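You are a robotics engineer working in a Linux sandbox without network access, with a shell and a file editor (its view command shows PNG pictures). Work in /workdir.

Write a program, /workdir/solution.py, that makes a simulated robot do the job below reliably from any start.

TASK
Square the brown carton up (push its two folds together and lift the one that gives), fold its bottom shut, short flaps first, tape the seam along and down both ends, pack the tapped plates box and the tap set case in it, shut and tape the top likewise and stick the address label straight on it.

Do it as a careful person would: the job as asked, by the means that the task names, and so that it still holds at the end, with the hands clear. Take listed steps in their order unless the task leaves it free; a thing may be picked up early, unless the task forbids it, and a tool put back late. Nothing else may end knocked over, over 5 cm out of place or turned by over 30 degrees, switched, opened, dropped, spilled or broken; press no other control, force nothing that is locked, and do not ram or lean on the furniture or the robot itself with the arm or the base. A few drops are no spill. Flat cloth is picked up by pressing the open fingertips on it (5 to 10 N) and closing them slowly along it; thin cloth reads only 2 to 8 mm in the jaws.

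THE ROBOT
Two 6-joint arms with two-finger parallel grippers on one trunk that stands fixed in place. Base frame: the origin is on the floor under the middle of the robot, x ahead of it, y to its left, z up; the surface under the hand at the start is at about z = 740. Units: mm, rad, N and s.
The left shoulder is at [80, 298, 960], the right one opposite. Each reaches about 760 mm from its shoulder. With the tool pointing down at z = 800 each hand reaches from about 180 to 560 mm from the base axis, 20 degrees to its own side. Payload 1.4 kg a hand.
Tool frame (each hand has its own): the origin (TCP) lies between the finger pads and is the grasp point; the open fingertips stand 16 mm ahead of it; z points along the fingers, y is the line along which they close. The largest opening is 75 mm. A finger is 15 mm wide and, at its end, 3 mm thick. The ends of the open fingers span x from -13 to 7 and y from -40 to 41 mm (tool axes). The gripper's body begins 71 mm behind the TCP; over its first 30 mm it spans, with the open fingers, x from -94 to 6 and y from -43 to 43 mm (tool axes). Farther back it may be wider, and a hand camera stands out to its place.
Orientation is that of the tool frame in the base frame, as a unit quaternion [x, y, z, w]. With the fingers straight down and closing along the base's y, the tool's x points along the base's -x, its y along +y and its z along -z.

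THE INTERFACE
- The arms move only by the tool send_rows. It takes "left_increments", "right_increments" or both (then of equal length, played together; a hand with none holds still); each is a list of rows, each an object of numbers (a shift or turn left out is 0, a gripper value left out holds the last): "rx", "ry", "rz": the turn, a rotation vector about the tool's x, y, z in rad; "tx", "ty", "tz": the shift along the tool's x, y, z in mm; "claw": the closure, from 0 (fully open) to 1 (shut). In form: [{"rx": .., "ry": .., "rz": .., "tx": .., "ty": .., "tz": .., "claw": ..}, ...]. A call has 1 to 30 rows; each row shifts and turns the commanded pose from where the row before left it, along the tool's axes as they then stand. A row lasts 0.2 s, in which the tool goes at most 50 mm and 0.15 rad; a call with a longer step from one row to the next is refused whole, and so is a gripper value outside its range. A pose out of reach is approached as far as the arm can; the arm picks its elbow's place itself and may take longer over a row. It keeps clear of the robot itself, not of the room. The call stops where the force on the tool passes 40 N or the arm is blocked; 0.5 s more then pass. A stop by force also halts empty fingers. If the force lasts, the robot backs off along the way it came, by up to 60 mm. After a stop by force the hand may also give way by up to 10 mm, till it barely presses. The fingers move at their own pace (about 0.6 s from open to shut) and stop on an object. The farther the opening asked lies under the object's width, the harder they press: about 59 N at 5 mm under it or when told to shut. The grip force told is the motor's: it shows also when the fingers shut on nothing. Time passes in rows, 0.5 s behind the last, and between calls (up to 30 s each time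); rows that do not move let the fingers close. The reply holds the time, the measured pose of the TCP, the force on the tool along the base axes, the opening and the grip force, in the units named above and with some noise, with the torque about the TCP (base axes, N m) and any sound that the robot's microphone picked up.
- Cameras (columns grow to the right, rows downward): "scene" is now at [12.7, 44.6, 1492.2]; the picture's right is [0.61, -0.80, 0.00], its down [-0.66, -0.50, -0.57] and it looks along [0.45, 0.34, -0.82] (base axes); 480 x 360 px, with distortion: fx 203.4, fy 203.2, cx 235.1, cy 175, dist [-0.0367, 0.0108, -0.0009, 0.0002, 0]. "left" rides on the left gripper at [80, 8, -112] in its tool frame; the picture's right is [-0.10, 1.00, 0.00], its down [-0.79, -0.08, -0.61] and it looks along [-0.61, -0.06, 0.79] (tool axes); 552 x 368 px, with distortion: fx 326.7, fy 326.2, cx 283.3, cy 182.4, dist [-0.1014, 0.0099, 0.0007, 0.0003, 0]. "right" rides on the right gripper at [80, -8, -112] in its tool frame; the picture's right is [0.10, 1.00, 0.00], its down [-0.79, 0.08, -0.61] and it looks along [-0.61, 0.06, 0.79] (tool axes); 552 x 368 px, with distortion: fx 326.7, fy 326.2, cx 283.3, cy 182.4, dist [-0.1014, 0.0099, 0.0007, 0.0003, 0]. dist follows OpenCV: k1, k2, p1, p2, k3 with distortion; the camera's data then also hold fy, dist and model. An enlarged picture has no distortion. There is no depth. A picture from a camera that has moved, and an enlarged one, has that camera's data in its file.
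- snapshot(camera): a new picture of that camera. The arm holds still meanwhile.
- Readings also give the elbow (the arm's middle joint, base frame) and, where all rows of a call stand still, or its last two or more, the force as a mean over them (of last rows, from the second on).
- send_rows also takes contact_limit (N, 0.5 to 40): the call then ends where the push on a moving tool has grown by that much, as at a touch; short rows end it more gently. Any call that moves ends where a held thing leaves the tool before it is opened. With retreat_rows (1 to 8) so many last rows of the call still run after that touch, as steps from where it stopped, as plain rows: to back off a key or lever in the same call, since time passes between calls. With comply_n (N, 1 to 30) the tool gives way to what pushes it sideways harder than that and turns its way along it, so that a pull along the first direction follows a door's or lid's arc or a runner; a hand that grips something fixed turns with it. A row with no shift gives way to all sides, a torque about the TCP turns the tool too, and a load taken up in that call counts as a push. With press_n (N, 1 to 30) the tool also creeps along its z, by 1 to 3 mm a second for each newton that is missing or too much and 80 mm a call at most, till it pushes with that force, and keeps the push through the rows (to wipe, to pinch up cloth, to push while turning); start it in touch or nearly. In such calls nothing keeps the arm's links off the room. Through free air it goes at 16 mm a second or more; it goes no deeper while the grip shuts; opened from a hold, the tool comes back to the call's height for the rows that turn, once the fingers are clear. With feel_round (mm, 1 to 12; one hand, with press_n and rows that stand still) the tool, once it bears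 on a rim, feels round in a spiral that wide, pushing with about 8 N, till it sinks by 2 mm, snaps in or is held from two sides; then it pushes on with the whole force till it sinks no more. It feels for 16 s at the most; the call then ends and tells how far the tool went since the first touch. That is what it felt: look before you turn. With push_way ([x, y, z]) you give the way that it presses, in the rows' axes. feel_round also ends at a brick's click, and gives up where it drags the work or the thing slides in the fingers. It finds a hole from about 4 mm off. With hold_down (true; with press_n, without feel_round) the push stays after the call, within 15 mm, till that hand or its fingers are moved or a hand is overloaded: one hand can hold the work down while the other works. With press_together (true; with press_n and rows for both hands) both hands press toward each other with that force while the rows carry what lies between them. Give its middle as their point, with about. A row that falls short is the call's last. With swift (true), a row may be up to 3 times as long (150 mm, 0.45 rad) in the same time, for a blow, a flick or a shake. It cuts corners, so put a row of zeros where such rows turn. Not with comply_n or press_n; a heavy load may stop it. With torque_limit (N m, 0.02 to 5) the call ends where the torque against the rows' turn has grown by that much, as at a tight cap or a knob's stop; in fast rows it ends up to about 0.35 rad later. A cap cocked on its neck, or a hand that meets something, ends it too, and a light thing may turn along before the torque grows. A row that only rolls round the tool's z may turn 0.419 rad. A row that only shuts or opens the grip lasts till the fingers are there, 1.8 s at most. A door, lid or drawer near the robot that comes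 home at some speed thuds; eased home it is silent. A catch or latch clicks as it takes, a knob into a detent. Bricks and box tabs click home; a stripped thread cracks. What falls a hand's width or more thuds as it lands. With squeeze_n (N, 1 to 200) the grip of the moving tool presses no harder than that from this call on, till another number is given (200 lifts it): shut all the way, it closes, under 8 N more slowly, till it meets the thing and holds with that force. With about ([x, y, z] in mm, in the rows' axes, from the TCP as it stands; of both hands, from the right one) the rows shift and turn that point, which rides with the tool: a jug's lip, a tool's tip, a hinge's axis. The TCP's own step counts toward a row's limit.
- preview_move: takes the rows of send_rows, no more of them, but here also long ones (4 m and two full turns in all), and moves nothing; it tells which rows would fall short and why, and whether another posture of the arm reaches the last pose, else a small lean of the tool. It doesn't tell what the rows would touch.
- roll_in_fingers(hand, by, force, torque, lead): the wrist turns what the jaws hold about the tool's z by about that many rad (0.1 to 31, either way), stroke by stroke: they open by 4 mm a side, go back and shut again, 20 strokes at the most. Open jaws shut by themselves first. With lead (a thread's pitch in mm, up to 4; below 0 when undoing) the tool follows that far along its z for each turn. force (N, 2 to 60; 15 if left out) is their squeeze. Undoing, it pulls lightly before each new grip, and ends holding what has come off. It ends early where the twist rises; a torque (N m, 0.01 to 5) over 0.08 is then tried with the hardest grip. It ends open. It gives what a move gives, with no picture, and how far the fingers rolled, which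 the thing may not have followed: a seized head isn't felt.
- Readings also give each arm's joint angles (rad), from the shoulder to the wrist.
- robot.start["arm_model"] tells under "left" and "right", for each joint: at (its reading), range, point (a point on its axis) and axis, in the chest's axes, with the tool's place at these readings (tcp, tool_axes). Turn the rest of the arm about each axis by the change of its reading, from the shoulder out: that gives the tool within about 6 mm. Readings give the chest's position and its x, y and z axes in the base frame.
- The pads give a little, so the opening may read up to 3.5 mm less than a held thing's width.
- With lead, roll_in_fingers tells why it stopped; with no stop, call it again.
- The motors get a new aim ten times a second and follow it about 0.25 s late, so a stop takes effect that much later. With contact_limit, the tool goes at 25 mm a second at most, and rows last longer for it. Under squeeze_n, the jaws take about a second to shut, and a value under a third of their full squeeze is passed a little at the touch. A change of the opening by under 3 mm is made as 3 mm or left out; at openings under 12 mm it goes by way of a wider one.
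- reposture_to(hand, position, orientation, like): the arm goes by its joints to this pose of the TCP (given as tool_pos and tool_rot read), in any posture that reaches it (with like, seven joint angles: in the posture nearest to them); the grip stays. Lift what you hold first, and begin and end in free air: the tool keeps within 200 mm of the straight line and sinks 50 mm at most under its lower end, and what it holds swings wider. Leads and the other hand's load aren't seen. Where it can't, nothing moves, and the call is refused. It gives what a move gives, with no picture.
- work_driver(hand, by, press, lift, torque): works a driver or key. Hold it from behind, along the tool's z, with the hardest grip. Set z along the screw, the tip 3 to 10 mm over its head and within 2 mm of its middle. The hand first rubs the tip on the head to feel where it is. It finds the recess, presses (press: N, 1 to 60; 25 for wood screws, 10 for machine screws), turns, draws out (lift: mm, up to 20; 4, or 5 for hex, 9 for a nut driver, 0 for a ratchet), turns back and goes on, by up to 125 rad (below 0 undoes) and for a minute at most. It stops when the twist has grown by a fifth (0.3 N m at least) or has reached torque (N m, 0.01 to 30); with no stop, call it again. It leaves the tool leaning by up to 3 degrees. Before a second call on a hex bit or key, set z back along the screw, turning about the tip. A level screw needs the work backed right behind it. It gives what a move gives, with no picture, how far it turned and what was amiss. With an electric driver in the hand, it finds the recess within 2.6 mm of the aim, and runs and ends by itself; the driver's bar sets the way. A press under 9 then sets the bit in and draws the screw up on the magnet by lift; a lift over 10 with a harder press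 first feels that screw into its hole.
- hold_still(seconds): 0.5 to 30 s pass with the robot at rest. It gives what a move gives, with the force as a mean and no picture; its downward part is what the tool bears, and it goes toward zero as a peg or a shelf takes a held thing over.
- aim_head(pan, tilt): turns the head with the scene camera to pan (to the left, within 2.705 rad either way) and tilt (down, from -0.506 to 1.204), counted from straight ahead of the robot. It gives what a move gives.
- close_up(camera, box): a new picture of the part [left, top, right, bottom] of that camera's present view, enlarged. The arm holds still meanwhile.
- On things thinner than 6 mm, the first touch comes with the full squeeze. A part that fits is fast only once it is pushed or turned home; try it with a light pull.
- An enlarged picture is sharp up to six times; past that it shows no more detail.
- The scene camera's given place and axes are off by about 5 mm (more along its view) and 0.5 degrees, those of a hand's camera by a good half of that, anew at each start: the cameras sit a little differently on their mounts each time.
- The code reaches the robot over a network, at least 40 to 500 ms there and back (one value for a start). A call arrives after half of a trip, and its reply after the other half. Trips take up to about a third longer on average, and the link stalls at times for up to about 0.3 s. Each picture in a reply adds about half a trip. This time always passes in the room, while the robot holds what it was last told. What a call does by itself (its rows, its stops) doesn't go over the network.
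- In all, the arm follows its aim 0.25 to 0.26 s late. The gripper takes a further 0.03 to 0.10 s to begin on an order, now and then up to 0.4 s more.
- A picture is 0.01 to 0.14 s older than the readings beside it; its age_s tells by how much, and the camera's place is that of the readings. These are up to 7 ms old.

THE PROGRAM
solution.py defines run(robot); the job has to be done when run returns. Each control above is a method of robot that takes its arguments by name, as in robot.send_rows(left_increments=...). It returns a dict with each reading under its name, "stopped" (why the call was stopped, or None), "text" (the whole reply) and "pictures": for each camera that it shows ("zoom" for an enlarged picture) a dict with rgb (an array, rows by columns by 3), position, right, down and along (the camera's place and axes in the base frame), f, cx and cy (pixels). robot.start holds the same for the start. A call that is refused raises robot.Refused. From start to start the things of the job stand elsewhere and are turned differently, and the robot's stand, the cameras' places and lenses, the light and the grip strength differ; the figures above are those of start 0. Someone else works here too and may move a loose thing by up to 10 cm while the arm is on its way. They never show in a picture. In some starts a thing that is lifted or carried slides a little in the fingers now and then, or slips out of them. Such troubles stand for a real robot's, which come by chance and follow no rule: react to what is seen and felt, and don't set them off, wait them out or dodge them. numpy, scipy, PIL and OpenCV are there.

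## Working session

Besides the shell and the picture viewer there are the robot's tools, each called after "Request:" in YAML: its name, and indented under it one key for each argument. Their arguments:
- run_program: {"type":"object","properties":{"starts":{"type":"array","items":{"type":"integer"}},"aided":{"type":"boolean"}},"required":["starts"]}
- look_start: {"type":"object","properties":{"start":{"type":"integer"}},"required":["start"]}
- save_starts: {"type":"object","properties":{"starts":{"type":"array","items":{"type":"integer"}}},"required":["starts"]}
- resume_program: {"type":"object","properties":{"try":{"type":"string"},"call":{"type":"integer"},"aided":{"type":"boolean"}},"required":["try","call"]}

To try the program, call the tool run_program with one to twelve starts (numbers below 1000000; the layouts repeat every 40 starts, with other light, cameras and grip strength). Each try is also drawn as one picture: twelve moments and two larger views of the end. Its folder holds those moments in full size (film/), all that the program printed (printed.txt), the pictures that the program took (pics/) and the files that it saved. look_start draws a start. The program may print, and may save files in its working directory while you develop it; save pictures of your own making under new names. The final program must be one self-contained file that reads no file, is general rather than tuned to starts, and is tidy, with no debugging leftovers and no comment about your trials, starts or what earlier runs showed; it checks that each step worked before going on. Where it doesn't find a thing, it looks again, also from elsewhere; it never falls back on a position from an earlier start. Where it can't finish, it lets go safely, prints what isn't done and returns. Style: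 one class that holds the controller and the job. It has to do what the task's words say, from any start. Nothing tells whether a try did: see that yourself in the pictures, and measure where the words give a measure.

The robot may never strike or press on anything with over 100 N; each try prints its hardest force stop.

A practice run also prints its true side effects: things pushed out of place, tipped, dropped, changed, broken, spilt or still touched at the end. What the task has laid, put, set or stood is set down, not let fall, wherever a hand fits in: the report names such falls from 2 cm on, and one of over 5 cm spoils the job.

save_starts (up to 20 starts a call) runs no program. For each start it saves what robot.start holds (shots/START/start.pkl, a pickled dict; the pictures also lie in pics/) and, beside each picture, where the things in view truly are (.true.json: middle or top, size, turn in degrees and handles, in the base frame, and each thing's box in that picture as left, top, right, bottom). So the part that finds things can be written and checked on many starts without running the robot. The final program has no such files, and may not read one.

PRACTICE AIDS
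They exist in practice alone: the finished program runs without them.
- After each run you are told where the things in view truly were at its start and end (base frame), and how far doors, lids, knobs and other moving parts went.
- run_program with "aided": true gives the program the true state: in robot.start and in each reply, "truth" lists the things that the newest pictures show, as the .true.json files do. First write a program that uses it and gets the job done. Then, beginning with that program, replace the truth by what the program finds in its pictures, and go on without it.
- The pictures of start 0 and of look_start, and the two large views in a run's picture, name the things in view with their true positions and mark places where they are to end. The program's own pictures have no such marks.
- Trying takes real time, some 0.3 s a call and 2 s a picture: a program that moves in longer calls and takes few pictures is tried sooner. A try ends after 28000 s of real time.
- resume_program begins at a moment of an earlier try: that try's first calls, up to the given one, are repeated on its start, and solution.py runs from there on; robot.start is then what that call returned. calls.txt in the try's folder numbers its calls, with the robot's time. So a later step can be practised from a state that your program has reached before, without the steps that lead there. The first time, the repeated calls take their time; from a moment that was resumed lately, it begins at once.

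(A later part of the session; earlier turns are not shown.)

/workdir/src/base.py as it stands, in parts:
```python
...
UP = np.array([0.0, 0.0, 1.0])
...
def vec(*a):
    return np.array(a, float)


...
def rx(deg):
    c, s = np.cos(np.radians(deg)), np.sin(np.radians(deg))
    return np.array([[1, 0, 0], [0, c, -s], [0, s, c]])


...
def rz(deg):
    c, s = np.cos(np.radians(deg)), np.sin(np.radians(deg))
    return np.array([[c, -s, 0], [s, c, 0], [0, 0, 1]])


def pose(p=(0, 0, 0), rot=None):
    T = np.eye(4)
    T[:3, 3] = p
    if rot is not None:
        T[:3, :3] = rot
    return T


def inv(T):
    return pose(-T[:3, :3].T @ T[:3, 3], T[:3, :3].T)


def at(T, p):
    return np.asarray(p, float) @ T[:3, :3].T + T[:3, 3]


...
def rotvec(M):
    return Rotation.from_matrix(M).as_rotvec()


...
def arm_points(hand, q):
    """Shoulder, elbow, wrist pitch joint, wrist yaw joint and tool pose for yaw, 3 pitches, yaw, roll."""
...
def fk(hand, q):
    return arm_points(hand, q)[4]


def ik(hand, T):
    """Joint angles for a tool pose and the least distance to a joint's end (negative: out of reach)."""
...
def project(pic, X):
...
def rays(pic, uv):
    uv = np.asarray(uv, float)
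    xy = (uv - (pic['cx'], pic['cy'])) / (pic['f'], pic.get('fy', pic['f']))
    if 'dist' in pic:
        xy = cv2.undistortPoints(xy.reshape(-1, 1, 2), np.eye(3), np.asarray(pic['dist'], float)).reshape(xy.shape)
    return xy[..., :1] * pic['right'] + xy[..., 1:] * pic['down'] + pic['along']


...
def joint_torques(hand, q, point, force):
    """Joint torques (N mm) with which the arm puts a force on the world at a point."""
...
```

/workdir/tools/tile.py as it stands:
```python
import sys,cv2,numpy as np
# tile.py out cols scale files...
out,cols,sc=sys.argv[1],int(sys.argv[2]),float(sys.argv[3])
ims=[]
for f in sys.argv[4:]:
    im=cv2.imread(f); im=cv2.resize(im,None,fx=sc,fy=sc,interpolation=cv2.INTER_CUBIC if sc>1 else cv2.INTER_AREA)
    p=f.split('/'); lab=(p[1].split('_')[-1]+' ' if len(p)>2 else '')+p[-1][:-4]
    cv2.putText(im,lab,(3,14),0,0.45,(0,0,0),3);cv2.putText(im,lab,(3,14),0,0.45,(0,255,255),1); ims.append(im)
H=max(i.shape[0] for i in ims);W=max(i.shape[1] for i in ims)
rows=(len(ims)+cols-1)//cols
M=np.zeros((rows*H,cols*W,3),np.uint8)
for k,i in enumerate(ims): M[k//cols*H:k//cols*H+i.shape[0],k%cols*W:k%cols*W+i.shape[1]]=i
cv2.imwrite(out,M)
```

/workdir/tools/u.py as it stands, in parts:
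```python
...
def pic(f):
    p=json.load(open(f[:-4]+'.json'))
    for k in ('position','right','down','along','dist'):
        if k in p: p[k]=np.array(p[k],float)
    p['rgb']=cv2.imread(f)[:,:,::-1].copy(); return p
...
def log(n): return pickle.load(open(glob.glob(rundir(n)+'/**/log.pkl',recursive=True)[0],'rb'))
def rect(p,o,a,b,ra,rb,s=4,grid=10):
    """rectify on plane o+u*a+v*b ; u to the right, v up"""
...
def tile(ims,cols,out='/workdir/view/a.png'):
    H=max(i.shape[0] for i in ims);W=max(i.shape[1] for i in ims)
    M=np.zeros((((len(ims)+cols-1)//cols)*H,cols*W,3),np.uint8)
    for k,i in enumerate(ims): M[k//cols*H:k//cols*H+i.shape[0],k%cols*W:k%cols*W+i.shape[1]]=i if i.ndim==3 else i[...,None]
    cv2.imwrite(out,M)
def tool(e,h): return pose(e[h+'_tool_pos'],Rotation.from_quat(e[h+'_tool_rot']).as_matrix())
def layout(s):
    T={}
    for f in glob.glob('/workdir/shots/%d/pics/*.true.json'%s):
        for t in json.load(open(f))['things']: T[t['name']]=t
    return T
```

Request:
run_program:
  starts: [19,1,2,9]
  aided: true

```text
start 19: the program ran to its end; ended at 98 s after 90 calls; force stops 0; side effects: none; picture: runs/039_start19/film.png
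truly, at the start (base frame, mm): brown carton middle [412.0, -10.0, 742.0], turned -90.0 degrees; tapped plates box middle [283.0, 189.0, 762.0], turned 40.0 degrees; brown carton inside top [372.0, -10.0, 813.0], turned -90.0 degrees; tap set case middle [418.0, 320.0, 754.0], turned 0.0 degrees; address label middle [572.0, 240.0, 815.0], turned -90.0 degrees; brown carton front bottom flap middle [331.0, -10.0, 742.0], turned to 0.0 degrees (shut 90.0, open 0.0); brown carton back bottom flap middle [331.0, -150.0, 751.0], turned to 0.0 degrees (shut 90.0, open 0.0); brown carton left bottom flap middle [335.0, 20.0, 748.0], turned to 0.0 degrees (shut 90.0, open 0.0); brown carton left wall middle [412.0, 20.0, 748.0], turned to 2.0 degrees (shut 90.0, open 0.0); brown carton back wall middle [412.0, -150.0, 751.0], turned to 178.0 degrees (shut 90.0, open 0.0); brown carton left top flap middle [489.0, 20.0, 748.0], turned to 0.0 degrees (shut 90.0, open 0.0); brown carton front top flap middle [493.0, -10.0, 742.0], turned to 0.0 degrees (shut 90.0, open 0.0); brown carton back top flap middle [493.0, -150.0, 751.0], turned to 0.0 degrees (shut 90.0, open 0.0); label feeder middle [598.0, 240.0, 777.0], turned -90.0 degrees; red tape gun middle [451.0, -376.0, 769.0], turned 10.0 degrees; thick washer middle [103.0, 501.0, 774.0], turned 0.0 degrees
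truly, at the end (base frame, mm): tapped plates box middle [283.0, 189.0, 762.0], turned 40.0 degrees; brown carton inside top [372.0, -10.0, 813.0], turned -90.0 degrees; tap set case middle [418.0, 320.0, 754.0], turned 0.0 degrees; address label middle [572.0, 240.0, 815.0], turned -90.0 degrees; label feeder middle [598.0, 240.0, 777.0], turned -90.0 degrees; brown carton left top flap middle [489.0, 20.0, 748.0], turned to 0.0 degrees (shut 90.0, open 0.0); brown carton left wall middle [412.0, 20.0, 748.0], turned to 2.0 degrees (shut 90.0, open 0.0); brown carton front top flap middle [493.0, -10.0, 742.0], turned to 0.0 degrees (shut 90.0, open 0.0); brown carton left bottom flap middle [335.0, 20.0, 748.0], turned to 0.0 degrees (shut 90.0, open 0.0); brown carton back wall middle [412.0, -150.0, 751.0], turned to 178.0 degrees (shut 90.0, open 0.0); red tape gun middle [451.0, -376.0, 769.0], turned 10.0 degrees; brown carton right top flap middle [489.0, -180.0, 744.0], turned to -0.0 degrees (shut 90.0, open 0.0); brown carton back top flap middle [493.0, -150.0, 751.0], turned to 0.0 degrees (shut 90.0, open 0.0); brown carton back bottom flap middle [331.0, -150.0, 751.0], turned to 0.0 degrees (shut 90.0, open 0.0); brown carton front bottom flap middle [331.0, -10.0, 742.0], turned to 0.0 degrees (shut 90.0, open 0.0); leaflet middle [691.0, -80.0, 873.0], turned -90.0 degrees
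truly, parts that move: brown carton front bottom flap turns from 90 (shut) to 0 (open) degrees: 0 at the start, 0 to 0 on the way, 0 at the end; brown carton back bottom flap turns from 90 (shut) to 0 (open) degrees: 0 at the start, 0 to 0 on the way, 0 at the end; brown carton left bottom flap turns from 90 (shut) to 0 (open) degrees: 0 at the start, 0 to 0 on the way, 0 at the end; brown carton left wall turns from 90 (shut) to 0 (open) degrees: 2 at the start, 2 to 2 on the way, 2 at the end; brown carton back wall turns from 90 (shut) to 0 (open) degrees: 178 at the start, 178 to 178 on the way, 178 at the end; brown carton left top flap turns from 90 (shut) to 0 (open) degrees: 0 at the start, 0 to 0 on the way, 0 at the end; brown carton front top flap turns from 90 (shut) to 0 (open) degrees: 0 at the start, 0 to 0 on the way, 0 at the end; brown carton back top flap turns from 90 (shut) to 0 (open) degrees: 0 at the start, 0 to 0 on the way, 0 at the end

start 1: the program ran to its end; ended at 113 s after 90 calls; force stops 0; side effects: none; picture: runs/039_start1/film.png
truly, at the start (base frame, mm): brown carton middle [423.0, -47.0, 742.0], turned -80.0 degrees; tapped plates box middle [333.0, 189.0, 762.0], turned -58.0 degrees; brown carton inside top [384.0, -54.0, 813.0], turned -80.0 degrees; tap set case middle [476.0, 280.0, 754.0], turned -118.0 degrees; address label middle [607.0, 229.0, 815.0], turned -92.0 degrees; brown carton left bottom flap middle [342.0, -31.0, 748.0], turned to 0.0 degrees (shut 90.0, open 0.0); brown carton front bottom flap middle [343.0, -61.0, 742.0], turned to 0.0 degrees (shut 90.0, open 0.0); brown carton back bottom flap middle [366.0, -199.0, 751.0], turned to 0.0 degrees (shut 90.0, open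 0.0); brown carton left wall middle [418.0, -18.0, 748.0], turned to 2.0 degrees (shut 90.0, open 0.0); brown carton left top flap middle [495.0, -5.0, 748.0], turned to 0.0 degrees (shut 90.0, open 0.0); label feeder middle [633.0, 227.0, 777.0], turned -92.0 degrees; brown carton back wall middle [446.0, -185.0, 751.0], turned to 178.0 degrees (shut 90.0, open 0.0); brown carton front top flap middle [503.0, -34.0, 742.0], turned to 0.0 degrees (shut 90.0, open 0.0); brown carton back top flap middle [527.0, -172.0, 751.0], turned to 0.0 degrees (shut 90.0, open 0.0); red tape gun middle [431.0, -356.0, 769.0], turned 13.0 degrees; leaflet middle [695.0, -73.0, 873.0], turned -91.0 degrees
truly, at the end (base frame, mm): tapped plates box middle [333.0, 189.0, 762.0], turned -58.0 degrees; brown carton inside top [384.0, -54.0, 813.0], turned -80.0 degrees; tap set case middle [476.0, 280.0, 754.0], turned -118.0 degrees; address label middle [607.0, 229.0, 815.0], turned -92.0 degrees; brown carton left top flap middle [495.0, -5.0, 748.0], turned to 0.0 degrees (shut 90.0, open 0.0); label feeder middle [633.0, 227.0, 777.0], turned -92.0 degrees; brown carton left wall middle [418.0, -18.0, 748.0], turned to 2.0 degrees (shut 90.0, open 0.0); brown carton back wall middle [446.0, -185.0, 751.0], turned to 178.0 degrees (shut 90.0, open 0.0); brown carton back bottom flap middle [366.0, -199.0, 751.0], turned to 0.0 degrees (shut 90.0, open 0.0); red tape gun middle [431.0, -356.0, 769.0], turned 13.0 degrees; brown carton front top flap middle [503.0, -34.0, 742.0], turned to 0.0 degrees (shut 90.0, open 0.0); brown carton back top flap middle [527.0, -172.0, 751.0], turned to 0.0 degrees (shut 90.0, open 0.0); brown carton left bottom flap middle [342.0, -31.0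, 748.0], turned to 0.0 degrees (shut 90.0, open 0.0); leaflet middle [695.0, -73.0, 873.0], turned -91.0 degrees; brown carton front bottom flap middle [343.0, -61.0, 742.0], turned to 0.0 degrees (shut 90.0, open 0.0)
truly, parts that move: brown carton left bottom flap turns from 90 (shut) to 0 (open) degrees: 0 at the start, 0 to 0 on the way, 0 at the end; brown carton front bottom flap turns from 90 (shut) to 0 (open) degrees: 0 at the start, 0 to 0 on the way, 0 at the end; brown carton back bottom flap turns from 90 (shut) to 0 (open) degrees: 0 at the start, 0 to 0 on the way, 0 at the end; brown carton left wall turns from 90 (shut) to 0 (open) degrees: 2 at the start, 2 to 2 on the way, 2 at the end; brown carton left top flap turns from 90 (shut) to 0 (open) degrees: 0 at the start, 0 to 0 on the way, 0 at the end; brown carton back wall turns from 90 (shut) to 0 (open) degrees: 178 at the start, 178 to 178 on the way, 178 at the end; brown carton front top flap turns from 90 (shut) to 0 (open) degrees: 0 at the start, 0 to 0 on the way, 0 at the end; brown carton back top flap turns from 90 (shut) to 0 (open) degrees: 0 at the start, 0 to 0 on the way, 0 at the end

start 2: the program ran to its end; ended at 71 s after 90 calls; force stops 0; side effects: none; picture: runs/039_start2/film.png
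truly, at the start (base frame, mm): brown carton middle [378.0, -17.0, 742.0], turned -93.0 degrees; tapped plates box middle [326.0, 169.0, 762.0], turned -92.0 degrees; brown carton inside top [339.0, -15.0, 813.0], turned -93.0 degrees; tap set case middle [424.0, 304.0, 754.0], turned -127.0 degrees; address label middle [584.0, 254.0, 815.0], turned -79.0 degrees; brown carton front bottom flap middle [297.0, -13.0, 742.0], turned to 0.0 degrees (shut 90.0, open 0.0); brown carton left bottom flap middle [302.0, 17.0, 748.0], turned to 0.0 degrees (shut 90.0, open 0.0); brown carton back bottom flap middle [289.0, -153.0, 751.0], turned to 0.0 degrees (shut 90.0, open 0.0); brown carton left wall middle [380.0, 13.0, 748.0], turned to 2.0 degrees (shut 90.0, open 0.0); brown carton back wall middle [371.0, -157.0, 751.0], turned to 178.0 degrees (shut 90.0, open 0.0); brown carton left top flap middle [457.0, 9.0, 748.0], turned to 0.0 degrees (shut 90.0, open 0.0); brown carton front top flap middle [459.0, -22.0, 742.0], turned to 0.0 degrees (shut 90.0, open 0.0); brown carton back top flap middle [452.0, -161.0, 751.0], turned to 0.0 degrees (shut 90.0, open 0.0); label feeder middle [610.0, 259.0, 777.0], turned -79.0 degrees; leaflet middle [688.0, -75.0, 873.0], turned -90.0 degrees; red tape gun middle [451.0, -382.0, 769.0], turned 12.0 degrees
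truly, at the end (base frame, mm): tapped plates box middle [326.0, 169.0, 762.0], turned -92.0 degrees; brown carton inside top [339.0, -15.0, 813.0], turned -93.0 degrees; tap set case middle [424.0, 304.0, 754.0], turned -127.0 degrees; address label middle [584.0, 254.0, 815.0], turned -79.0 degrees; brown carton left top flap middle [457.0, 9.0, 748.0], turned to 0.0 degrees (shut 90.0, open 0.0); label feeder middle [610.0, 259.0, 777.0], turned -79.0 degrees; brown carton left wall middle [380.0, 13.0, 748.0], turned to 2.0 degrees (shut 90.0, open 0.0); brown carton front top flap middle [459.0, -22.0, 742.0], turned to 0.0 degrees (shut 90.0, open 0.0); brown carton right top flap middle [446.0, -191.0, 744.0], turned to -0.0 degrees (shut 90.0, open 0.0); brown carton back top flap middle [452.0, -161.0, 751.0], turned to 0.0 degrees (shut 90.0, open 0.0); brown carton back wall middle [371.0, -157.0, 751.0], turned to 178.0 degrees (shut 90.0, open 0.0); red tape gun middle [451.0, -382.0, 769.0], turned 12.0 degrees; brown carton left bottom flap middle [302.0, 17.0, 748.0], turned to 0.0 degrees (shut 90.0, open 0.0); brown carton back bottom flap middle [289.0, -153.0, 751.0], turned to 0.0 degrees (shut 90.0, open 0.0); leaflet middle [688.0, -75.0, 873.0], turned -90.0 degrees; brown carton front bottom flap middle [297.0, -13.0, 742.0], turned to 0.0 degrees (shut 90.0, open 0.0)
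truly, parts that move: brown carton front bottom flap turns from 90 (shut) to 0 (open) degrees: 0 at the start, 0 to 0 on the way, 0 at the end; brown carton left bottom flap turns from 90 (shut) to 0 (open) degrees: 0 at the start, 0 to 0 on the way, 0 at the end; brown carton back bottom flap turns from 90 (shut) to 0 (open) degrees: 0 at the start, 0 to 0 on the way, 0 at the end; brown carton left wall turns from 90 (shut) to 0 (open) degrees: 2 at the start, 2 to 2 on the way, 2 at the end; brown carton back wall turns from 90 (shut) to 0 (open) degrees: 178 at the start, 178 to 178 on the way, 178 at the end; brown carton left top flap turns from 90 (shut) to 0 (open) degrees: 0 at the start, 0 to 0 on the way, 0 at the end; brown carton front top flap turns from 90 (shut) to 0 (open) degrees: 0 at the start, 0 to 0 on the way, 0 at the end; brown carton back top flap turns from 90 (shut) to 0 (open) degrees: 0 at the start, 0 to 0 on the way, 0 at the end

start 9: the program ran to its end; ended at 96 s after 90 calls; force stops 0; side effects: none; picture: runs/039_start9/film.png
truly, at the start (base frame, mm): brown carton middle [415.0, -1.0, 742.0], turned -78.0 degrees; tapped plates box middle [341.0, 169.0, 762.0], turned -154.0 degrees; brown carton inside top [376.0, -9.0, 813.0], turned -78.0 degrees; tap set case middle [483.0, 289.0, 754.0], turned 62.0 degrees; address label middle [600.0, 253.0, 815.0], turned -74.0 degrees; brown carton front bottom flap middle [335.0, -18.0, 742.0], turned to 0.0 degrees (shut 90.0, open 0.0); brown carton back bottom flap middle [365.0, -155.0, 751.0], turned to 0.0 degrees (shut 90.0, open 0.0); brown carton left bottom flap middle [333.0, 12.0, 748.0], turned to 0.0 degrees (shut 90.0, open 0.0);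 brown carton back wall middle [445.0, -138.0, 751.0], turned to 178.0 degrees (shut 90.0, open 0.0); brown carton left wall middle [408.0, 29.0, 748.0], turned to 2.0 degrees (shut 90.0, open 0.0); brown carton left top flap middle [484.0, 45.0, 748.0], turned to 0.0 degrees (shut 90.0, open 0.0); brown carton front top flap middle [494.0, 16.0, 742.0], turned to 0.0 degrees (shut 90.0, open 0.0); brown carton back top flap middle [524.0, -120.0, 751.0], turned to 0.0 degrees (shut 90.0, open 0.0); label feeder middle [625.0, 261.0, 777.0], turned -74.0 degrees; leaflet middle [685.0, -57.0, 873.0], turned -92.0 degrees; red tape gun middle [441.0, -381.0, 769.0], turned 8.0 degrees
truly, at the end (base frame, mm): tapped plates box middle [341.0, 169.0, 762.0], turned -154.0 degrees; brown carton inside top [376.0, -9.0, 813.0], turned -78.0 degrees; tap set case middle [483.0, 289.0, 754.0], turned 62.0 degrees; address label middle [600.0, 253.0, 815.0], turned -74.0 degrees; brown carton left top flap middle [484.0, 45.0, 748.0], turned to 0.0 degrees (shut 90.0, open 0.0); brown carton left wall middle [408.0, 29.0, 748.0], turned to 2.0 degrees (shut 90.0, open 0.0); brown carton front top flap middle [494.0, 16.0, 742.0], turned to 0.0 degrees (shut 90.0, open 0.0); label feeder middle [625.0, 261.0, 777.0], turned -74.0 degrees; brown carton left bottom flap middle [333.0, 12.0, 748.0], turned to 0.0 degrees (shut 90.0, open 0.0); brown carton back bottom flap middle [365.0, -155.0, 751.0], turned to 0.0 degrees (shut 90.0, open 0.0); brown carton back wall middle [445.0, -138.0, 751.0], turned to 178.0 degrees (shut 90.0, open 0.0); red tape gun middle [441.0, -381.0, 769.0], turned 8.0 degrees; leaflet middle [685.0, -57.0, 873.0], turned -92.0 degrees; brown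 carton front bottom flap middle [335.0, -18.0, 742.0], turned to 0.0 degrees (shut 90.0, open 0.0); brown carton back top flap middle [524.0, -120.0, 751.0], turned to 0.0 degrees (shut 90.0, open 0.0)
truly, parts that move: brown carton front bottom flap turns from 90 (shut) to 0 (open) degrees: 0 at the start, 0 to 0 on the way, 0 at the end; brown carton back bottom flap turns from 90 (shut) to 0 (open) degrees: 0 at the start, 0 to 0 on the way, 0 at the end; brown carton left bottom flap turns from 90 (shut) to 0 (open) degrees: 0 at the start, 0 to 0 on the way, 0 at the end; brown carton back wall turns from 90 (shut) to 0 (open) degrees: 178 at the start, 178 to 178 on the way, 178 at the end; brown carton left wall turns from 90 (shut) to 0 (open) degrees: 2 at the start, 2 to 2 on the way, 2 at the end; brown carton left top flap turns from 90 (shut) to 0 (open) degrees: 0 at the start, 0 to 0 on the way, 0 at the end; brown carton front top flap turns from 90 (shut) to 0 (open) degrees: 0 at the start, 0 to 0 on the way, 0 at the end; brown carton back top flap turns from 90 (shut) to 0 (open) degrees: 0 at the start, 0 to 0 on the way, 0 at the end
```

```bash
cd /workdir && python3 - <<'E'
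exec(open('tools/u.py').read())
for s in (1,2,9,11,16):print(layout(s)['leaflet'])
E
ls runs/039_start19/pics | grep png | head -14 | tr '\n' ' '; python3 tools/tile.py view/a.png 4 0.75 $(ls runs/039_start19/pics/*.png | sed -n 5,12p) $(ls runs/039_start1/pics/*.png | sed -n 5,8p)
```

```text
{'name': 'leaflet', 'centre': [695.0, -73.0, 873.0], 'size': [420.0, 193.0, 265.0], 'yaw': -91.0, 'tilt': 0, 'foot_top_z': [740.0, 1005.0], 'box': [-11, 203, 265, 391]}
{'name': 'leaflet', 'centre': [688.0, -75.0, 873.0], 'size': [420.0, 193.0, 265.0], 'yaw': -90.0, 'tilt': 0, 'foot_top_z': [740.0, 1005.0], 'box': [-11, 222, 254, 391]}
{'name': 'leaflet', 'centre': [685.0, -57.0, 873.0], 'size': [420.0, 193.0, 265.0], 'yaw': -92.0, 'tilt': 0, 'foot_top_z': [740.0, 1005.0], 'box': [-11, 224, 272, 391]}
{'name': 'leaflet', 'centre': [658.0, -51.0, 873.0], 'size': [420.0, 193.0, 265.0], 'yaw': -89.0, 'tilt': 0, 'foot_top_z': [740.0, 1005.0], 'box': [-11, 223, 273, 391]}
{'name': 'leaflet', 'centre': [695.0, -21.0, 873.0], 'size': [420.0, 193.0, 265.0], 'yaw': -88.0, 'tilt': 0, 'foot_top_z': [740.0, 1005.0], 'box': [22, 217, 294, 391]}
000_left.png 000_right.png 000_scene.png 003_scene.png 004_zoom.png 005_zoom.png 006_zoom.png 010_left.png 011_right.png 012_zoom.png 013_zoom.png 017_left.png 018_right.png 019_zoom.png 
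```

View /workdir/view/a.png

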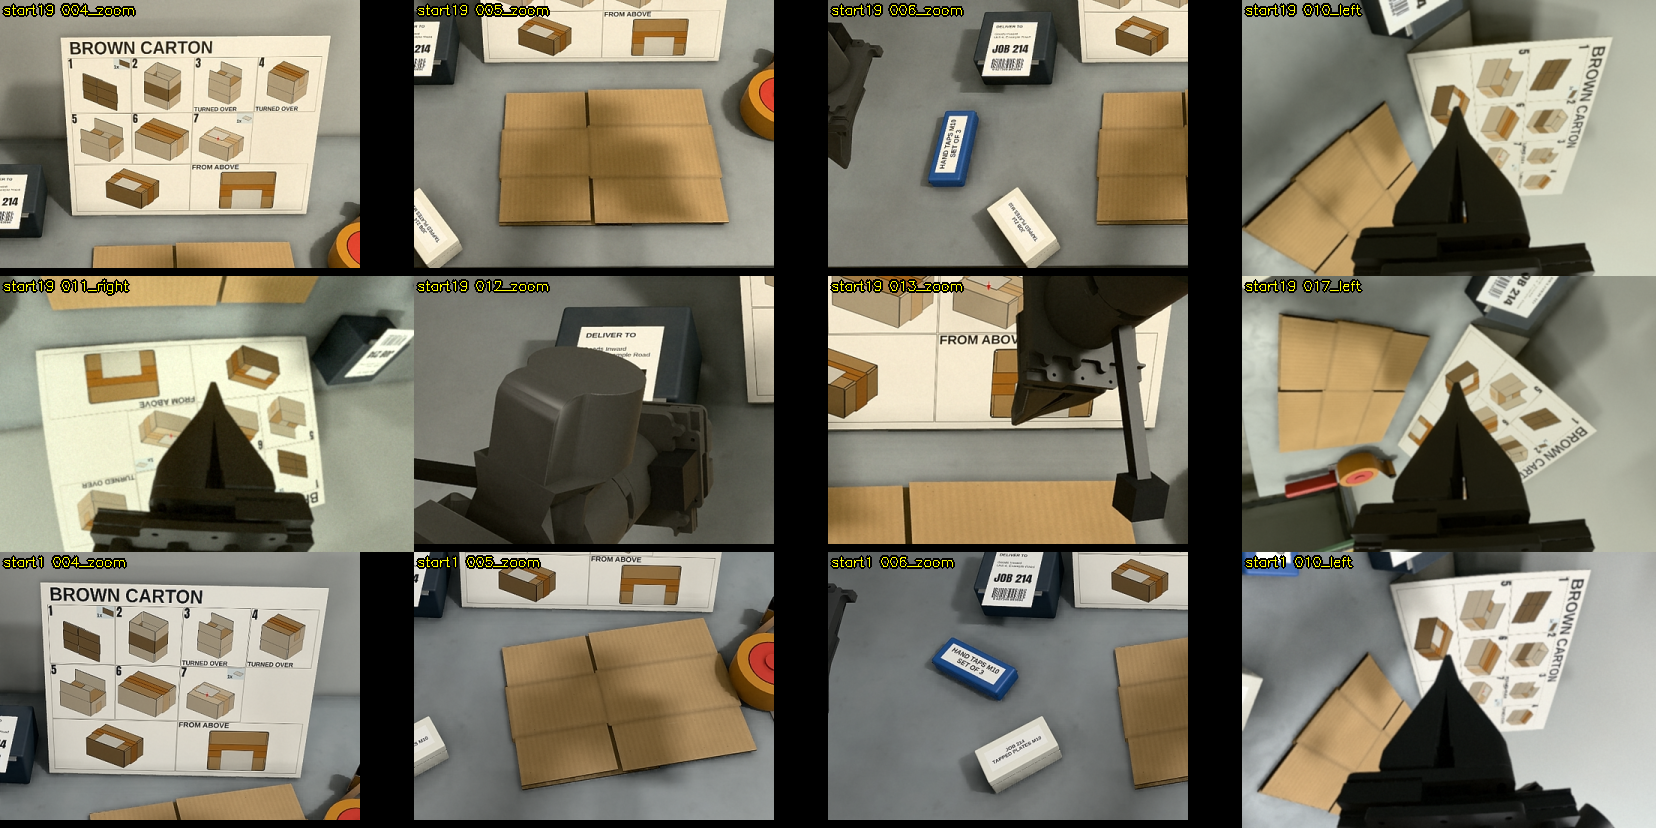

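```bash
cd /workdir && cat > tools/cal.py <<'E'
exec(open('/workdir/tools/u.py').read())
from scipy.optimize import least_squares
sift=cv2.SIFT_create(contrastThreshold=0.02)
def gray(p): return cv2.cvtColor(p['rgb'],cv2.COLOR_RGB2GRAY)
def camT(p): return pose(p['position'],np.column_stack([p['right'],p['down'],p['along']]))
def withT(p,T): return dict(p,position=T[:3,3],right=T[:3,0],down=T[:3,1],along=T[:3,2])
def se(x): return pose(x[:3],Rotation.from_rotvec(np.radians(x[3:6])).as_matrix())
def flat(p,F,s=1.5):
    U,V=np.meshgrid(np.arange(-260,260,1/s),np.arange(-200,200,1/s));X=at(F,np.stack([U,V,0*U],-1));uv=project(p,X).astype(np.float32)
    return cv2.remap(gray(p),uv[...,0],uv[...,1],cv2.INTER_CUBIC)
def hp(a):
    a=np.log(a.astype(np.float32)+20);return cv2.GaussianBlur(a,(0,0),1.5)-cv2.GaussianBlur(a,(0,0),6)
def un(px,s=1.5): return np.c_[px/s-(260,200),np.zeros(len(px))]
def pnp(p,X,uv):
    T=camT(p);r=least_squares(lambda x:(project(withT(p,T@se(x)),X)-uv).ravel(),np.zeros(6),loss='cauchy',f_scale=0.5)
    return withT(p,T@se(r.x)),np.median(abs(r.fun))
out={}
for s in (19,1,2,9):
    d='/workdir/runs/039_start%d'%s;lg=pickle.load(open(d+'/log.pkl','rb'))
    t=[t for e in lg for t in e.get('truth') or [] if t['name']=='leaflet'][0]
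    F=pose(t['centre'],rz(t['yaw'])@rx(63))@pose((0,0,0));F[:3,3]+=rz(t['yaw']+90)@vec(-29,0,0);F=F@pose(rot=rx(180))
    ref=pic(d+'/pics/004_zoom.png');A=flat(ref,F)
    m=(cv2.GaussianBlur(A,(0,0),1)>0.5*(np.percentile(A[100:500,100:680],60)+np.percentile(A[:40],80))).astype(np.uint8)
    c=max(cv2.findContours(m,cv2.RETR_EXTERNAL,cv2.CHAIN_APPROX_NONE)[0],key=cv2.contourArea);r=cv2.minAreaRect(c);print(s,'rect',np.array(r[0])/1.5-(260,200),np.array(r[1])/1.5,r[2])
    ka,da=sift.detectAndCompute(cv2.GaussianBlur(A,(0,0),1),None);HA=hp(A)
    mk=np.zeros_like(A);mk[70:530,65:715]=255;pts=cv2.goodFeaturesToTrack(cv2.GaussianBlur(A,(0,0),2),250,0.02,14,mask=mk,blockSize=11).reshape(-1,2).astype(int)
    reads=[e for e in lg if 'left_tool_pos' in e];rows=[]
    for f in sorted(glob.glob(d+'/pics/*_left.png')+glob.glob(d+'/pics/*_right.png'))[2:]:
        p=pic(f);h=L if 'left' in f else R;B=flat(p,F);kb,db=sift.detectAndCompute(B,None)
        M=[a for a,b in cv2.BFMatcher().knnMatch(da,db,k=2) if a.distance<0.8*b.distance]
        a=np.float32([ka[m.queryIdx].pt for m in M]);b=np.float32([kb[m.trainIdx].pt for m in M])
        if len(M)<8:continue
        H,ok=cv2.findHomography(a,b,cv2.RANSAC,3);ok=ok.ravel()>0
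        if ok.sum()<12:continue
        q,_=pnp(p,at(F,un(a[ok])),project(p,at(F,un(b[ok]))))
        for it in range(2):
            HB=hp(flat(q,F));a=[];b=[]
            for x,y in pts:
                S=cv2.matchTemplate(HB[y-20:y+21,x-20:x+21],HA[y-14:y+15,x-14:x+15],cv2.TM_CCOEFF_NORMED);_,v,_,(i,j)=cv2.minMaxLoc(S)
                if v>0.85 and 0<i<12 and 0<j<12:
                    a.append((x,y));b.append((x+i-6+(S[j,i-1]-S[j,i+1])/2/(S[j,i-1]+S[j,i+1]-2*v),y+j-6+(S[j-1,i]-S[j+1,i])/2/(S[j-1,i]+S[j+1,i]-2*v)))
            if len(a)<15:break
            X=at(F,un(np.array(a)));uv=project(q,at(F,un(np.array(b))));q,res=pnp(q,X,uv)
        else:
            e=min(reads,key=lambda e:np.linalg.norm(at(tool(e,h),(80,8 if h==L else -8,-112))-p['position']))
            p.pop('rgb');rows.append(dict(h=h,p=p,X=X,uv=uv,uv0=project(ref,X),T=tool(e,h),true=camT(q),res=res))
    ref.pop('rgb');out[s]=dict(rows=rows,ref=ref,F=F);print(len(rows),np.mean([len(r['X']) for r in rows]),np.mean([r['res'] for r in rows]))
pickle.dump(out,open('/tmp/cal.pkl','wb'))
for r in sorted(out[19]['rows'],key=lambda r:r['h']):
    W=r['true']@inv(camT(r['p']))@r['T'];E=inv(r['T'])@W
    print(r['h'][0],np.degrees(ik(r['h'],r['T'])[0]).round(),'world',W[:3,3]-r['T'][:3,3],np.degrees(rotvec(W[:3,:3]@r['T'][:3,:3].T)),'tool',E[:3,3],np.degrees(rotvec(E[:3,:3])))
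E
python3 tools/cal.py
```

```text
19 rect [ 9.6 -8.7] [303.8 422.5] 89.56263732910156
27 85.44444444444444 0.20728723023207213
1 rect [-3.9 -0.1] [419.4 301.9] 0.4407280385494232
27 90.51851851851852 0.2118127742420268
2 rect [-1.4 -1.4] [423.5 304.3] 0.38260385394096375
26 86.61538461538461 0.2093931034710505
9 rect [-3.5 -1.5] [302.3 420.1] 89.90862274169922
28 98.28571428571429 0.21199652667904573
l [-28.  -8. 145. -14.  13.  76.] world [-10.5  -5.8 -11.9] [ 1.7 -2.9  2.3] tool [ -6.4 -15.6  -1.3] [-2.7  2.9  0.7]
l [-21. -11. 113.  45.   2.  38.] world [-17.9  -9.3  -6.4] [ 2.9 -2.6  1.9] tool [  2.3 -20.9  -2.4] [-4.1  1.4  0.4]
l [ -9.  37.  58.  77. -47. -24.] world [-13.3 -11.1  -5.4] [ 3.5 -1.4  0.8] tool [13.4 -0.5 12.2] [-3.1 -2.3  0.4]
l [-22.  17.  74.  64.   1.  62.] world [-16.2  -6.7  -2.8] [ 2.7 -2.7  1.7] tool [ -4.6 -16.9  -3.1] [-3.1  2.7 -0.1]
l [-27.   4. 149. -45.  11. 104.] world [-10.8  -5.6  -9.3] [ 1.3 -2.1  2.6] tool [-11.3  -8.6  -5.6] [-0.6  3.4  0.9]
l [-37.  -7. 121.  26.  28.  64.] world [-14.5  -7.7  -8. ] [ 2.4 -3.5  2. ] tool [ -7.9 -15.5  -5.6] [-3.5  3.1  0.4]
l [ -0.  24. 108.  33. -65. -30.] world [-11.  -13.3 -12. ] [ 2.9 -1.4  1.6] tool [10.7  8.9 15.8] [-2.2 -2.7  0.9]
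l [-31.  -2. 103.  51.  13.  39.] world [-16.9  -9.8  -6.6] [ 3.  -3.4  2.2] tool [ -1.8 -20.4  -2.7] [-4.6  2.  -0.2]
l [-10.   4. 113.  39. -38.  -8.] world [-13.8  -9.6 -10.9] [ 2.9 -1.9  1.9] tool [16.  -4.2 11.3] [-3.5 -1.8  0.5]
l [-28.   2. 126.  -9.  11. 106.] world [-12.8  -5.3  -4.5] [ 2.  -1.9  2.4] tool [-11.5  -5.3  -7.4] [0.  3.5 0.9]
l [ -5.  11.  81.  79. -27.  24.] world [-14.6 -13.3  -1. ] [ 3.9 -1.   1. ] tool [  6.5 -17.7   5.7] [-4.1  1.  -0.1]
l [-21.  -8. 129.  21.   0.  33.] world [-12.1  -4.5  -8.1] [ 2.5 -2.5  1.8] tool [  6.  -14.    0.4] [-3.8  0.8  0.6]
l [-12.  40.  54.  74. -31.  22.] world [-13.   -7.9  -4.6] [ 3.3 -2.3  0.7] tool [  8.  -11.7   7.2] [-4.   0.2  0.9]
r [18. 22. 88. 44. 11. 20.] world [-17.2 -13.1   0.9] [-1.9 -3.   0.4] tool [ 15.3 -10.8 -10.9] [ 1.5 -2.6 -2. ]
r [ 29.  11. 117.   6. -32. -90.] world [-16.9  -9.6   8.8] [-2.8 -2.  -0.1] tool [ 10.9   6.9 -17. ] [ 1.6  2.5 -1.8]
r [ 26.  43.  50.  73. -13.  -2.] world [-12.8  -6.6  10.1] [-2.5 -1.1  0.9] tool [ 11.8  -2.8 -12.6] [ 2.5 -0.1 -1.5]
r [ 32.   0. 139. -14. -36. -80.] world [-16.9  -9.9   0. ] [-2.7 -2.8 -0.3] tool [ 10.9   9.7 -13. ] [ 2.9  1.9 -1.7]
r [ -7.   3. 118.  38.  58.  41.] world [-23.3  -8.1  -3.8] [-1.5 -3.6 -0.3] tool [ 15.2 -15.9 -11.7] [-0.4 -2.2 -3.2]
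r [ 6. 36. 72. 61. 24. -2.] world [-14.4 -16.6   3.8] [-1.2 -3.   0.7] tool [ 15.5 -10.4 -12.3] [ 1.5 -2.1 -2. ]
r [ 9. 21. 77. 67. 24.  5.] world [-19.  -13.5   1.8] [-1.6 -2.9  0.4] tool [ 19.   -8.3 -10.6] [ 1.7 -2.2 -1.9]
r [ 32.   3. 135. -12. -29. -77.] world [-17.7 -12.    1.7] [-2.8 -2.7 -0.3] tool [ 11.9   8.7 -15.6] [ 2.6  1.9 -2.1]
r [ 12.  27.  80.  49.  12. -29.] world [-14.3 -14.8   4.3] [-2.  -2.8  1.2] tool [ 16.4  -0.8 -13.1] [ 2.5 -0.6 -2.5]
r [-1. 23. 97. 43. 52. 45.] world [-18.9  -9.5   0.8] [-1.6 -3.3 -0.1] tool [ 11.7 -13.1 -11.8] [-0.2 -2.3 -2.9]
r [22. 28. 81. 54. -1.  2.] world [-14.  -11.3   6.4] [-2.2 -2.1  0.5] tool [ 14.4  -5.9 -11.2] [ 2.5 -1.2 -1.3]
r [ -2.  -1. 122.  33.  33.   3.] world [-22.  -12.   -4.8] [-1.4 -3.2  0.2] tool [ 21.1  -8.9 -11.3] [ 1.  -2.4 -2.4]
r [ -4.  12. 108.  34.  45.  39.] world [-21.5  -8.3  -0.5] [-1.6 -3.3 -0.1] tool [ 14.5 -12.4 -13. ] [-0.3 -2.4 -2.8]
r [ 18.   9.  85.  65.  -9. -30.] world [-21.1  -6.7   8.6] [-2.7 -1.9  0.2] tool [ 16.2   6.7 -16. ] [ 3.   0.4 -1.2]
```

```bash
cd /workdir && cat > tools/cal2.py <<'E'
exec(open('/workdir/tools/cal.py').read().split('out={}')[0])
out=pickle.load(open('/tmp/cal.pkl','rb'))
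def grav(h,q):
    sh,el,pi,ya,T=arm_points(h,q)
    return sum(joint_torques(h,q,p,UP*w) for p,w in (((sh+el)/2,0),))+joint_torques(h,q,el,UP*14)*(1,1,0,0,0,0)+joint_torques(h,q,pi,UP*8)*(1,1,1,0,0,0)+joint_torques(h,q,ya,UP*6)*(1,1,1,1,0,0)+joint_torques(h,q,at(T,(-40,0,-90)),UP*8)
def fit(s,use):
    D=out[s];F=D['F'];rows=D['rows']
    for r in rows:r['q']=ik(r['h'],r['T'])[0];r['g']=grav(r['h'],r['q'])/1000
    sig=np.r_[5,5,8,.5,.5,.5,20,5,5,np.tile(np.r_[[4]*6,3,3,4,.3,.3,.3,np.array([1,1,1,2,2,2])*use[0],np.array([8,8,8,2,2,2])*use[1]],2)]
    def model(x):
        x=x*sig;ref=withT(D['ref'],camT(D['ref'])@se(x[:6]));P=F@se(np.r_[0,0,x[6:9],0]);res=[];Ws=[]
        for r in rows:
            a=x[9:33] if r['h']==L else x[33:];B=pose((60,300 if r['h']==L else -300,900))
            W=B@se(a[18:24])@inv(B)@fk(r['h'],r['q']+np.radians(a[:6]-a[12:18]*r['g']));Ws.append(W)
            d=rays(ref,r['uv0'][::3]);X=ref['position']+d*((P[:3,3]-ref['position'])@P[:3,2]/(d@P[:3,2]))[:,None]
            res.append((project(withT(r['p'],W@inv(r['T'])@camT(r['p'])@se(a[6:12])),X)-r['uv'][::3]).ravel())
        return np.concatenate(res),Ws,P
    r=least_squares(lambda x:np.r_[model(x)[0]/1.5,x],np.zeros(57));x=r.x*sig;res,Ws,P=model(r.x)
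    print(s,use,'rms %.2f'%res.std(),'scene',x[:9])
    for h,a in ((L,x[9:33]),(R,x[33:])):
        e=np.array([W[:3,3]-r['T'][:3,3] for W,r in zip(Ws,rows) if r['h']==h])
        print('  ',h[0],'off',a[:6],'cam',a[6:12],*(('sag',(a[12:18]*10)) if use[0] else ()),*(('base',a[18:]) if use[1] else ()),'tcp',e.mean(0),e.std(0))
for s in (19,1,2,9):
    for use in ((0,0),(1,0))+(((1,1),) if s==19 else ()):fit(s,use)
E
time python3 tools/cal2.py
```

```text
19 (0, 0) rms 0.67 scene [-0.9  5.   5.2 -0.5 -0.9  0.3  7.3 -3.7 -0.3]
   l off [-0.4  1.   0.4  1.1  3.  -0.1] cam [-2.5 -1.2 -2.2 -0.5  0.2  0.2] tcp [ -3.1   6.2 -10.2] [0.7 2.2 3. ]
   r off [ 0.6  0.6  1.2 -0.6 -0.5 -0.9] cam [-0.1  2.2 -9.8  0.   0.2  0.2] tcp [ -3.8   1.2 -10. ] [1.1 0.8 0.8]
19 (1, 0) rms 0.58 scene [-2.4  3.7  7.1 -1.  -0.4  0.2  1.6 -4.6  0.2]
   l off [-1.1  0.3  0.6  1.1  2.7 -0.8] cam [-1.6 -1.  -0.2 -0.3 -0.1 -0.1] sag [ 0.   0.5  0.1  2.9  7.7 10.3] tcp [ -6.8   1.8 -10.6] [0.7 2.2 2.8]
   r off [ 0.4 -2.2  2.5  0.2 -0.5 -0.9] cam [-0.7  2.9 -7.1  0.4  0.3  0.2] sag [ -0.    1.6  -1.1   9.9  20.6 -14.9] tcp [-10.   -1.9  -6.7] [0.8 1.5 1.1]
19 (1, 1) rms 0.56 scene [-2.1  3.3  2.  -0.3 -0.3  0.1 -1.3 -3.6  0.2]
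   l off [-0.8 -0.9  0.5  1.2  2.6 -0.9] cam [-1.4 -0.7 -1.9 -0.3 -0.2 -0.1] sag [0.  0.5 0.2 2.3 1.8 3.5] base [ 3.2 -3.2  0.8  0.6 -0.  -0.2] tcp [-4.1 -1.5 -3.3] [0.7 2.4 2.4]
   r off [ 0.3 -1.3  2.7 -0.2 -0.5 -0.8] cam [-0.8  2.3 -6.   0.4  0.3  0.3] sag [-0.   1.4 -1.2 10.5 25.1 -2.6] base [ 2.8 -2.1  5.7 -0.1 -1.5  0.1] tcp [-8.1 -3.7  3.6] [0.8 1.3 1.2]
1 (0, 0) rms 0.53 scene [ 4.7 -4.5 -3.5 -0.2  0.8  1.1 10.  -3.3  1.4]
   l off [-1.8  0.1  0.7 -2.8  1.1 -0.2] cam [ 2.7  0.  -4.6 -0.6  0.3  0.2] tcp [  2.1 -11.   -0.4] [3.4 1.6 4.1]
   r off [-2.8  0.7  1.   0.8  2.9 -1.3] cam [-1.   1.7  3.8  0.2 -0.2 -0.2] tcp [ -2.2 -13.5  -9.1] [1.9 2.2 4.9]
1 (1, 0) rms 0.45 scene [ 0.1 -5.1 -1.5 -0.7  0.8  0.5  6.2 -4.1  1. ]
   l off [-1.4 -1.7  2.  -2.7  0.7 -0.7] cam [ 3.2  1.4 -4.1 -0.3  0.2  0. ] sag [ 0.   1.1 -0.1  3.4  9.9  0.8] tcp [-3.  -7.3 -1.7] [3.  1.3 3. ]
   r off [-1.9 -0.3  1.1  1.1  2.9 -1.1] cam [-1.6  1.6  6.6  0.5 -0.1 -0.1] sag [ 0.   0.7 -0.2  7.8 15.1  0.2] tcp [-6.3 -8.8 -8.2] [2.1 1.7 5.3]
2 (0, 0) rms 0.61 scene [ 6.9  6.2  0.   0.1  0.1  0.2  3.1 -3.2  0.6]
   l off [-0.3  0.4  0.7  0.6 -0.5  0.6] cam [ 1.3  2.4  3.8 -0.3 -0.  -0. ] tcp [-4.9 -1.4 -7.3] [1.  0.6 1.8]
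   r off [-0.1  0.4  1.3  0.7 -1.3 -1.2] cam [-1.8  0.2 -6.8 -0.  -0.2 -0.1] tcp [ -6.4  -6.3 -10.5] [1.  2.2 1.5]
2 (1, 0) rms 0.52 scene [ 4.6  4.1  3.4 -0.4  0.5  0.2  1.9 -3.9  0.9]
   l off [-0.7  0.6  0.3  0.5 -0.8  0.1] cam [ 1.2  1.9  5.  -0.1 -0.1 -0.1] sag [0.  0.2 0.3 3.  3.6 3.4] tcp [-5.9 -4.8 -9.2] [1.  0.9 2.5]
   r off [-0.4 -1.4  2.2  1.  -1.2 -1.2] cam [-2.5  0.3 -3.8  0.4 -0.1 -0. ] sag [ 0.   1.1 -0.9  9.4 20.8 -2.3] tcp [-10.2  -8.9  -9.1] [1.1 2.5 1.8]
9 (0, 0) rms 0.58 scene [ 3.1 -4.7  3.6  0.1  0.   0.3 17.8 -3.1  0.1]
   l off [ 0.1  0.4  0.5 -2.3  0.2  0.4] cam [ 1.2  0.8  1.5 -0.6  0.1  0.1] tcp [ 5.7 -0.5 -1.6] [2.4 1.1 2.8]
   r off [-0.7  0.5  0.8 -3.   1.8 -5.2] cam [ 0.3  2.7 -4.3  0.   0.1  0. ] tcp [ 7.5 -1.2 -3.8] [2.9 2.2 2.4]
9 (1, 0) rms 0.53 scene [ 1.4 -5.   3.8 -0.3  0.2  0.1 11.9 -3.8  0.2]
   l off [-0.1 -1.3  1.3 -2.2 -0.2 -0.1] cam [ 2.2  1.5  3.2 -0.3 -0.1 -0.1] sag [ 0.   0.9  0.   3.8 10.2  0.2] tcp [ 0.5 -0.7 -1. ] [2.2 0.8 2. ]
   r off [-0.4 -1.3  1.8 -2.4  1.8 -5. ] cam [-0.2  3.3 -2.5  0.2  0.1  0.1] sag [-0.   1.  -0.7  5.3 12.  -0.4] tcp [ 2.2 -0.6 -2.1] [2.4 1.8 1.9]
real	0m14.101s
user	0m19.836s
sys	0m0.099s
```

```bash
cd /workdir && python3 - <<'E'
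exec(open('tools/u.py').read())
a=cv2.imread('runs/039_start19/pics/005_zoom.png')[:90,80:420];b=cv2.imread('runs/039_start19/pics/004_zoom.png')[70:290,80:440]
tile([cv2.resize(a,None,fx=3,fy=3,interpolation=cv2.INTER_CUBIC),cv2.resize(b,None,fx=2.8,fy=2.8,interpolation=cv2.INTER_CUBIC)[:420]],1)
E
grep -o '"name": "[^"]*goal[^}]*' -r shots/*/pics/*.true.json | head -3; python3 - <<'E'
exec(open('/workdir/tools/u.py').read())
for t in log(35)[-1]['truth']:
    if 'label' in t['name'] or 'case' in t['name'] or 'goal' in str(t) or 'inside' in t['name']:print(t)
E
```

```text
{'name': 'brown carton inside', 'top': [360.0, -5.0, 748.0], 'size': [188.0, 128.0], 'yaw': -97.0}
{'name': 'tap set case', 'centre': [418.0, 320.0, 754.0], 'size': [125.0, 50.0, 28.0], 'yaw': 0.0, 'tilt': 0, 'foot_top_z': [740.0, 768.0]}
{'name': 'address label', 'centre': [572.0, 240.0, 815.0], 'size': [76.0, 114.0, 0.0], 'yaw': -90.0, 'tilt': 0, 'foot_top_z': [814.0, 816.0]}
```

View /workdir/view/a.png

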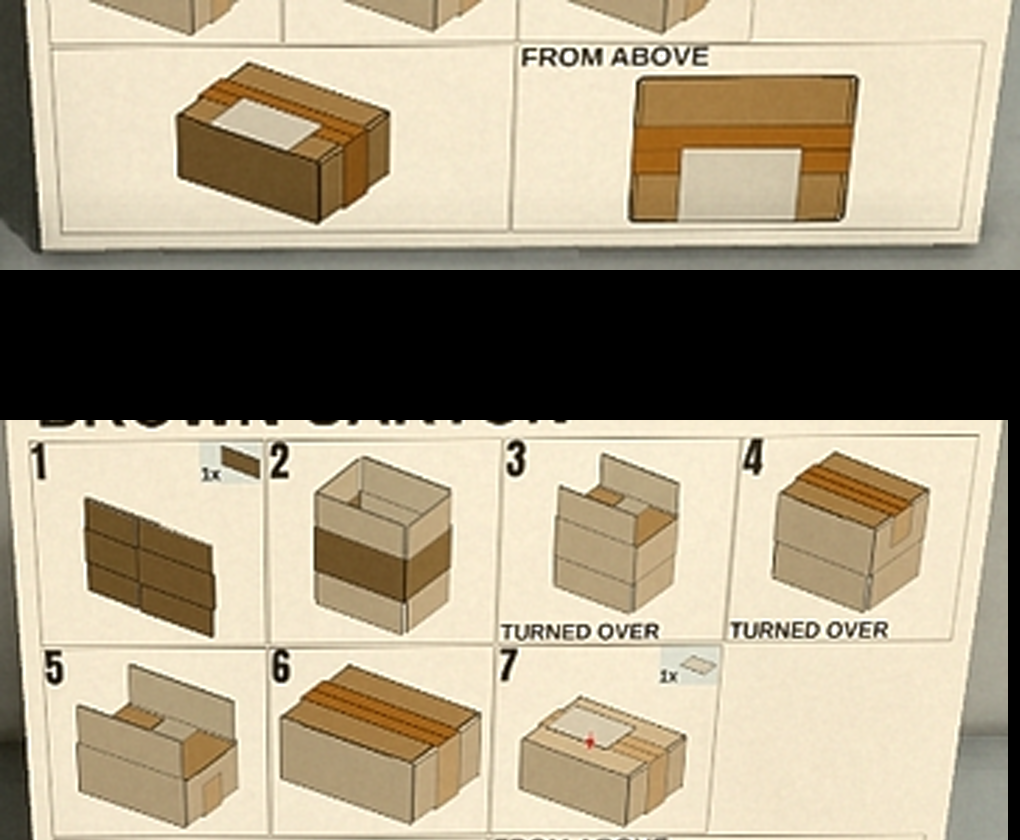

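```bash
cd /workdir && python3 -c "
import cv2
a=cv2.imread('runs/035_start19/film.png')[600:];cv2.imwrite('view/b.png',a)"
```

```text
(no output)
```

View /workdir/view/b.png

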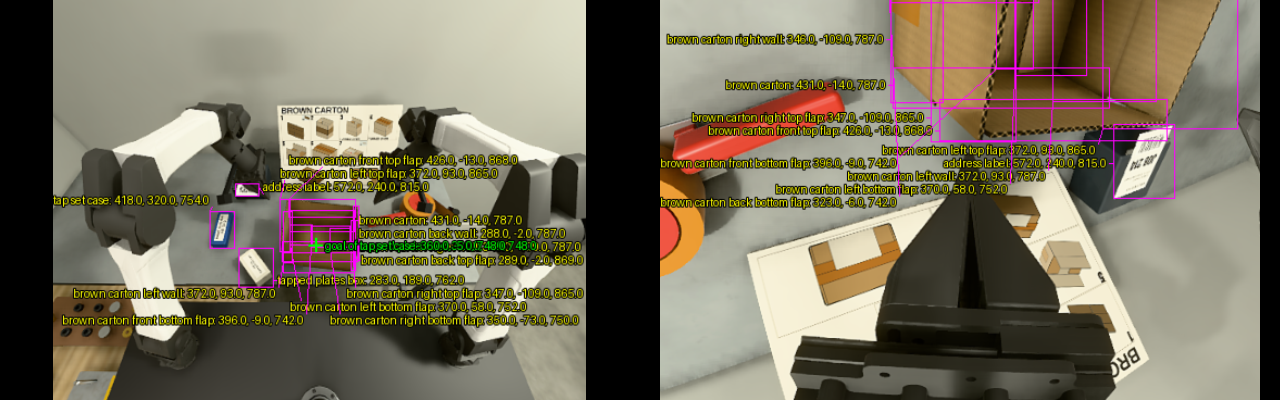

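```bash
cd /workdir && python3 - <<'E'
exec(open('tools/u.py').read())
ims=[]
for s in range(20):
    p=pic(glob.glob('shots/%d/pics/*scene.png'%s)[0]);im=rect(p,(0,0,740),(0,-1,0),(1,0,0),(-480,560),(150,900),0.27,0);cv2.putText(im,str(s),(2,14),0,.5,(0,0,255),1);ims.append(im)
tile(ims,5)
E
```

```text
(no output)
```

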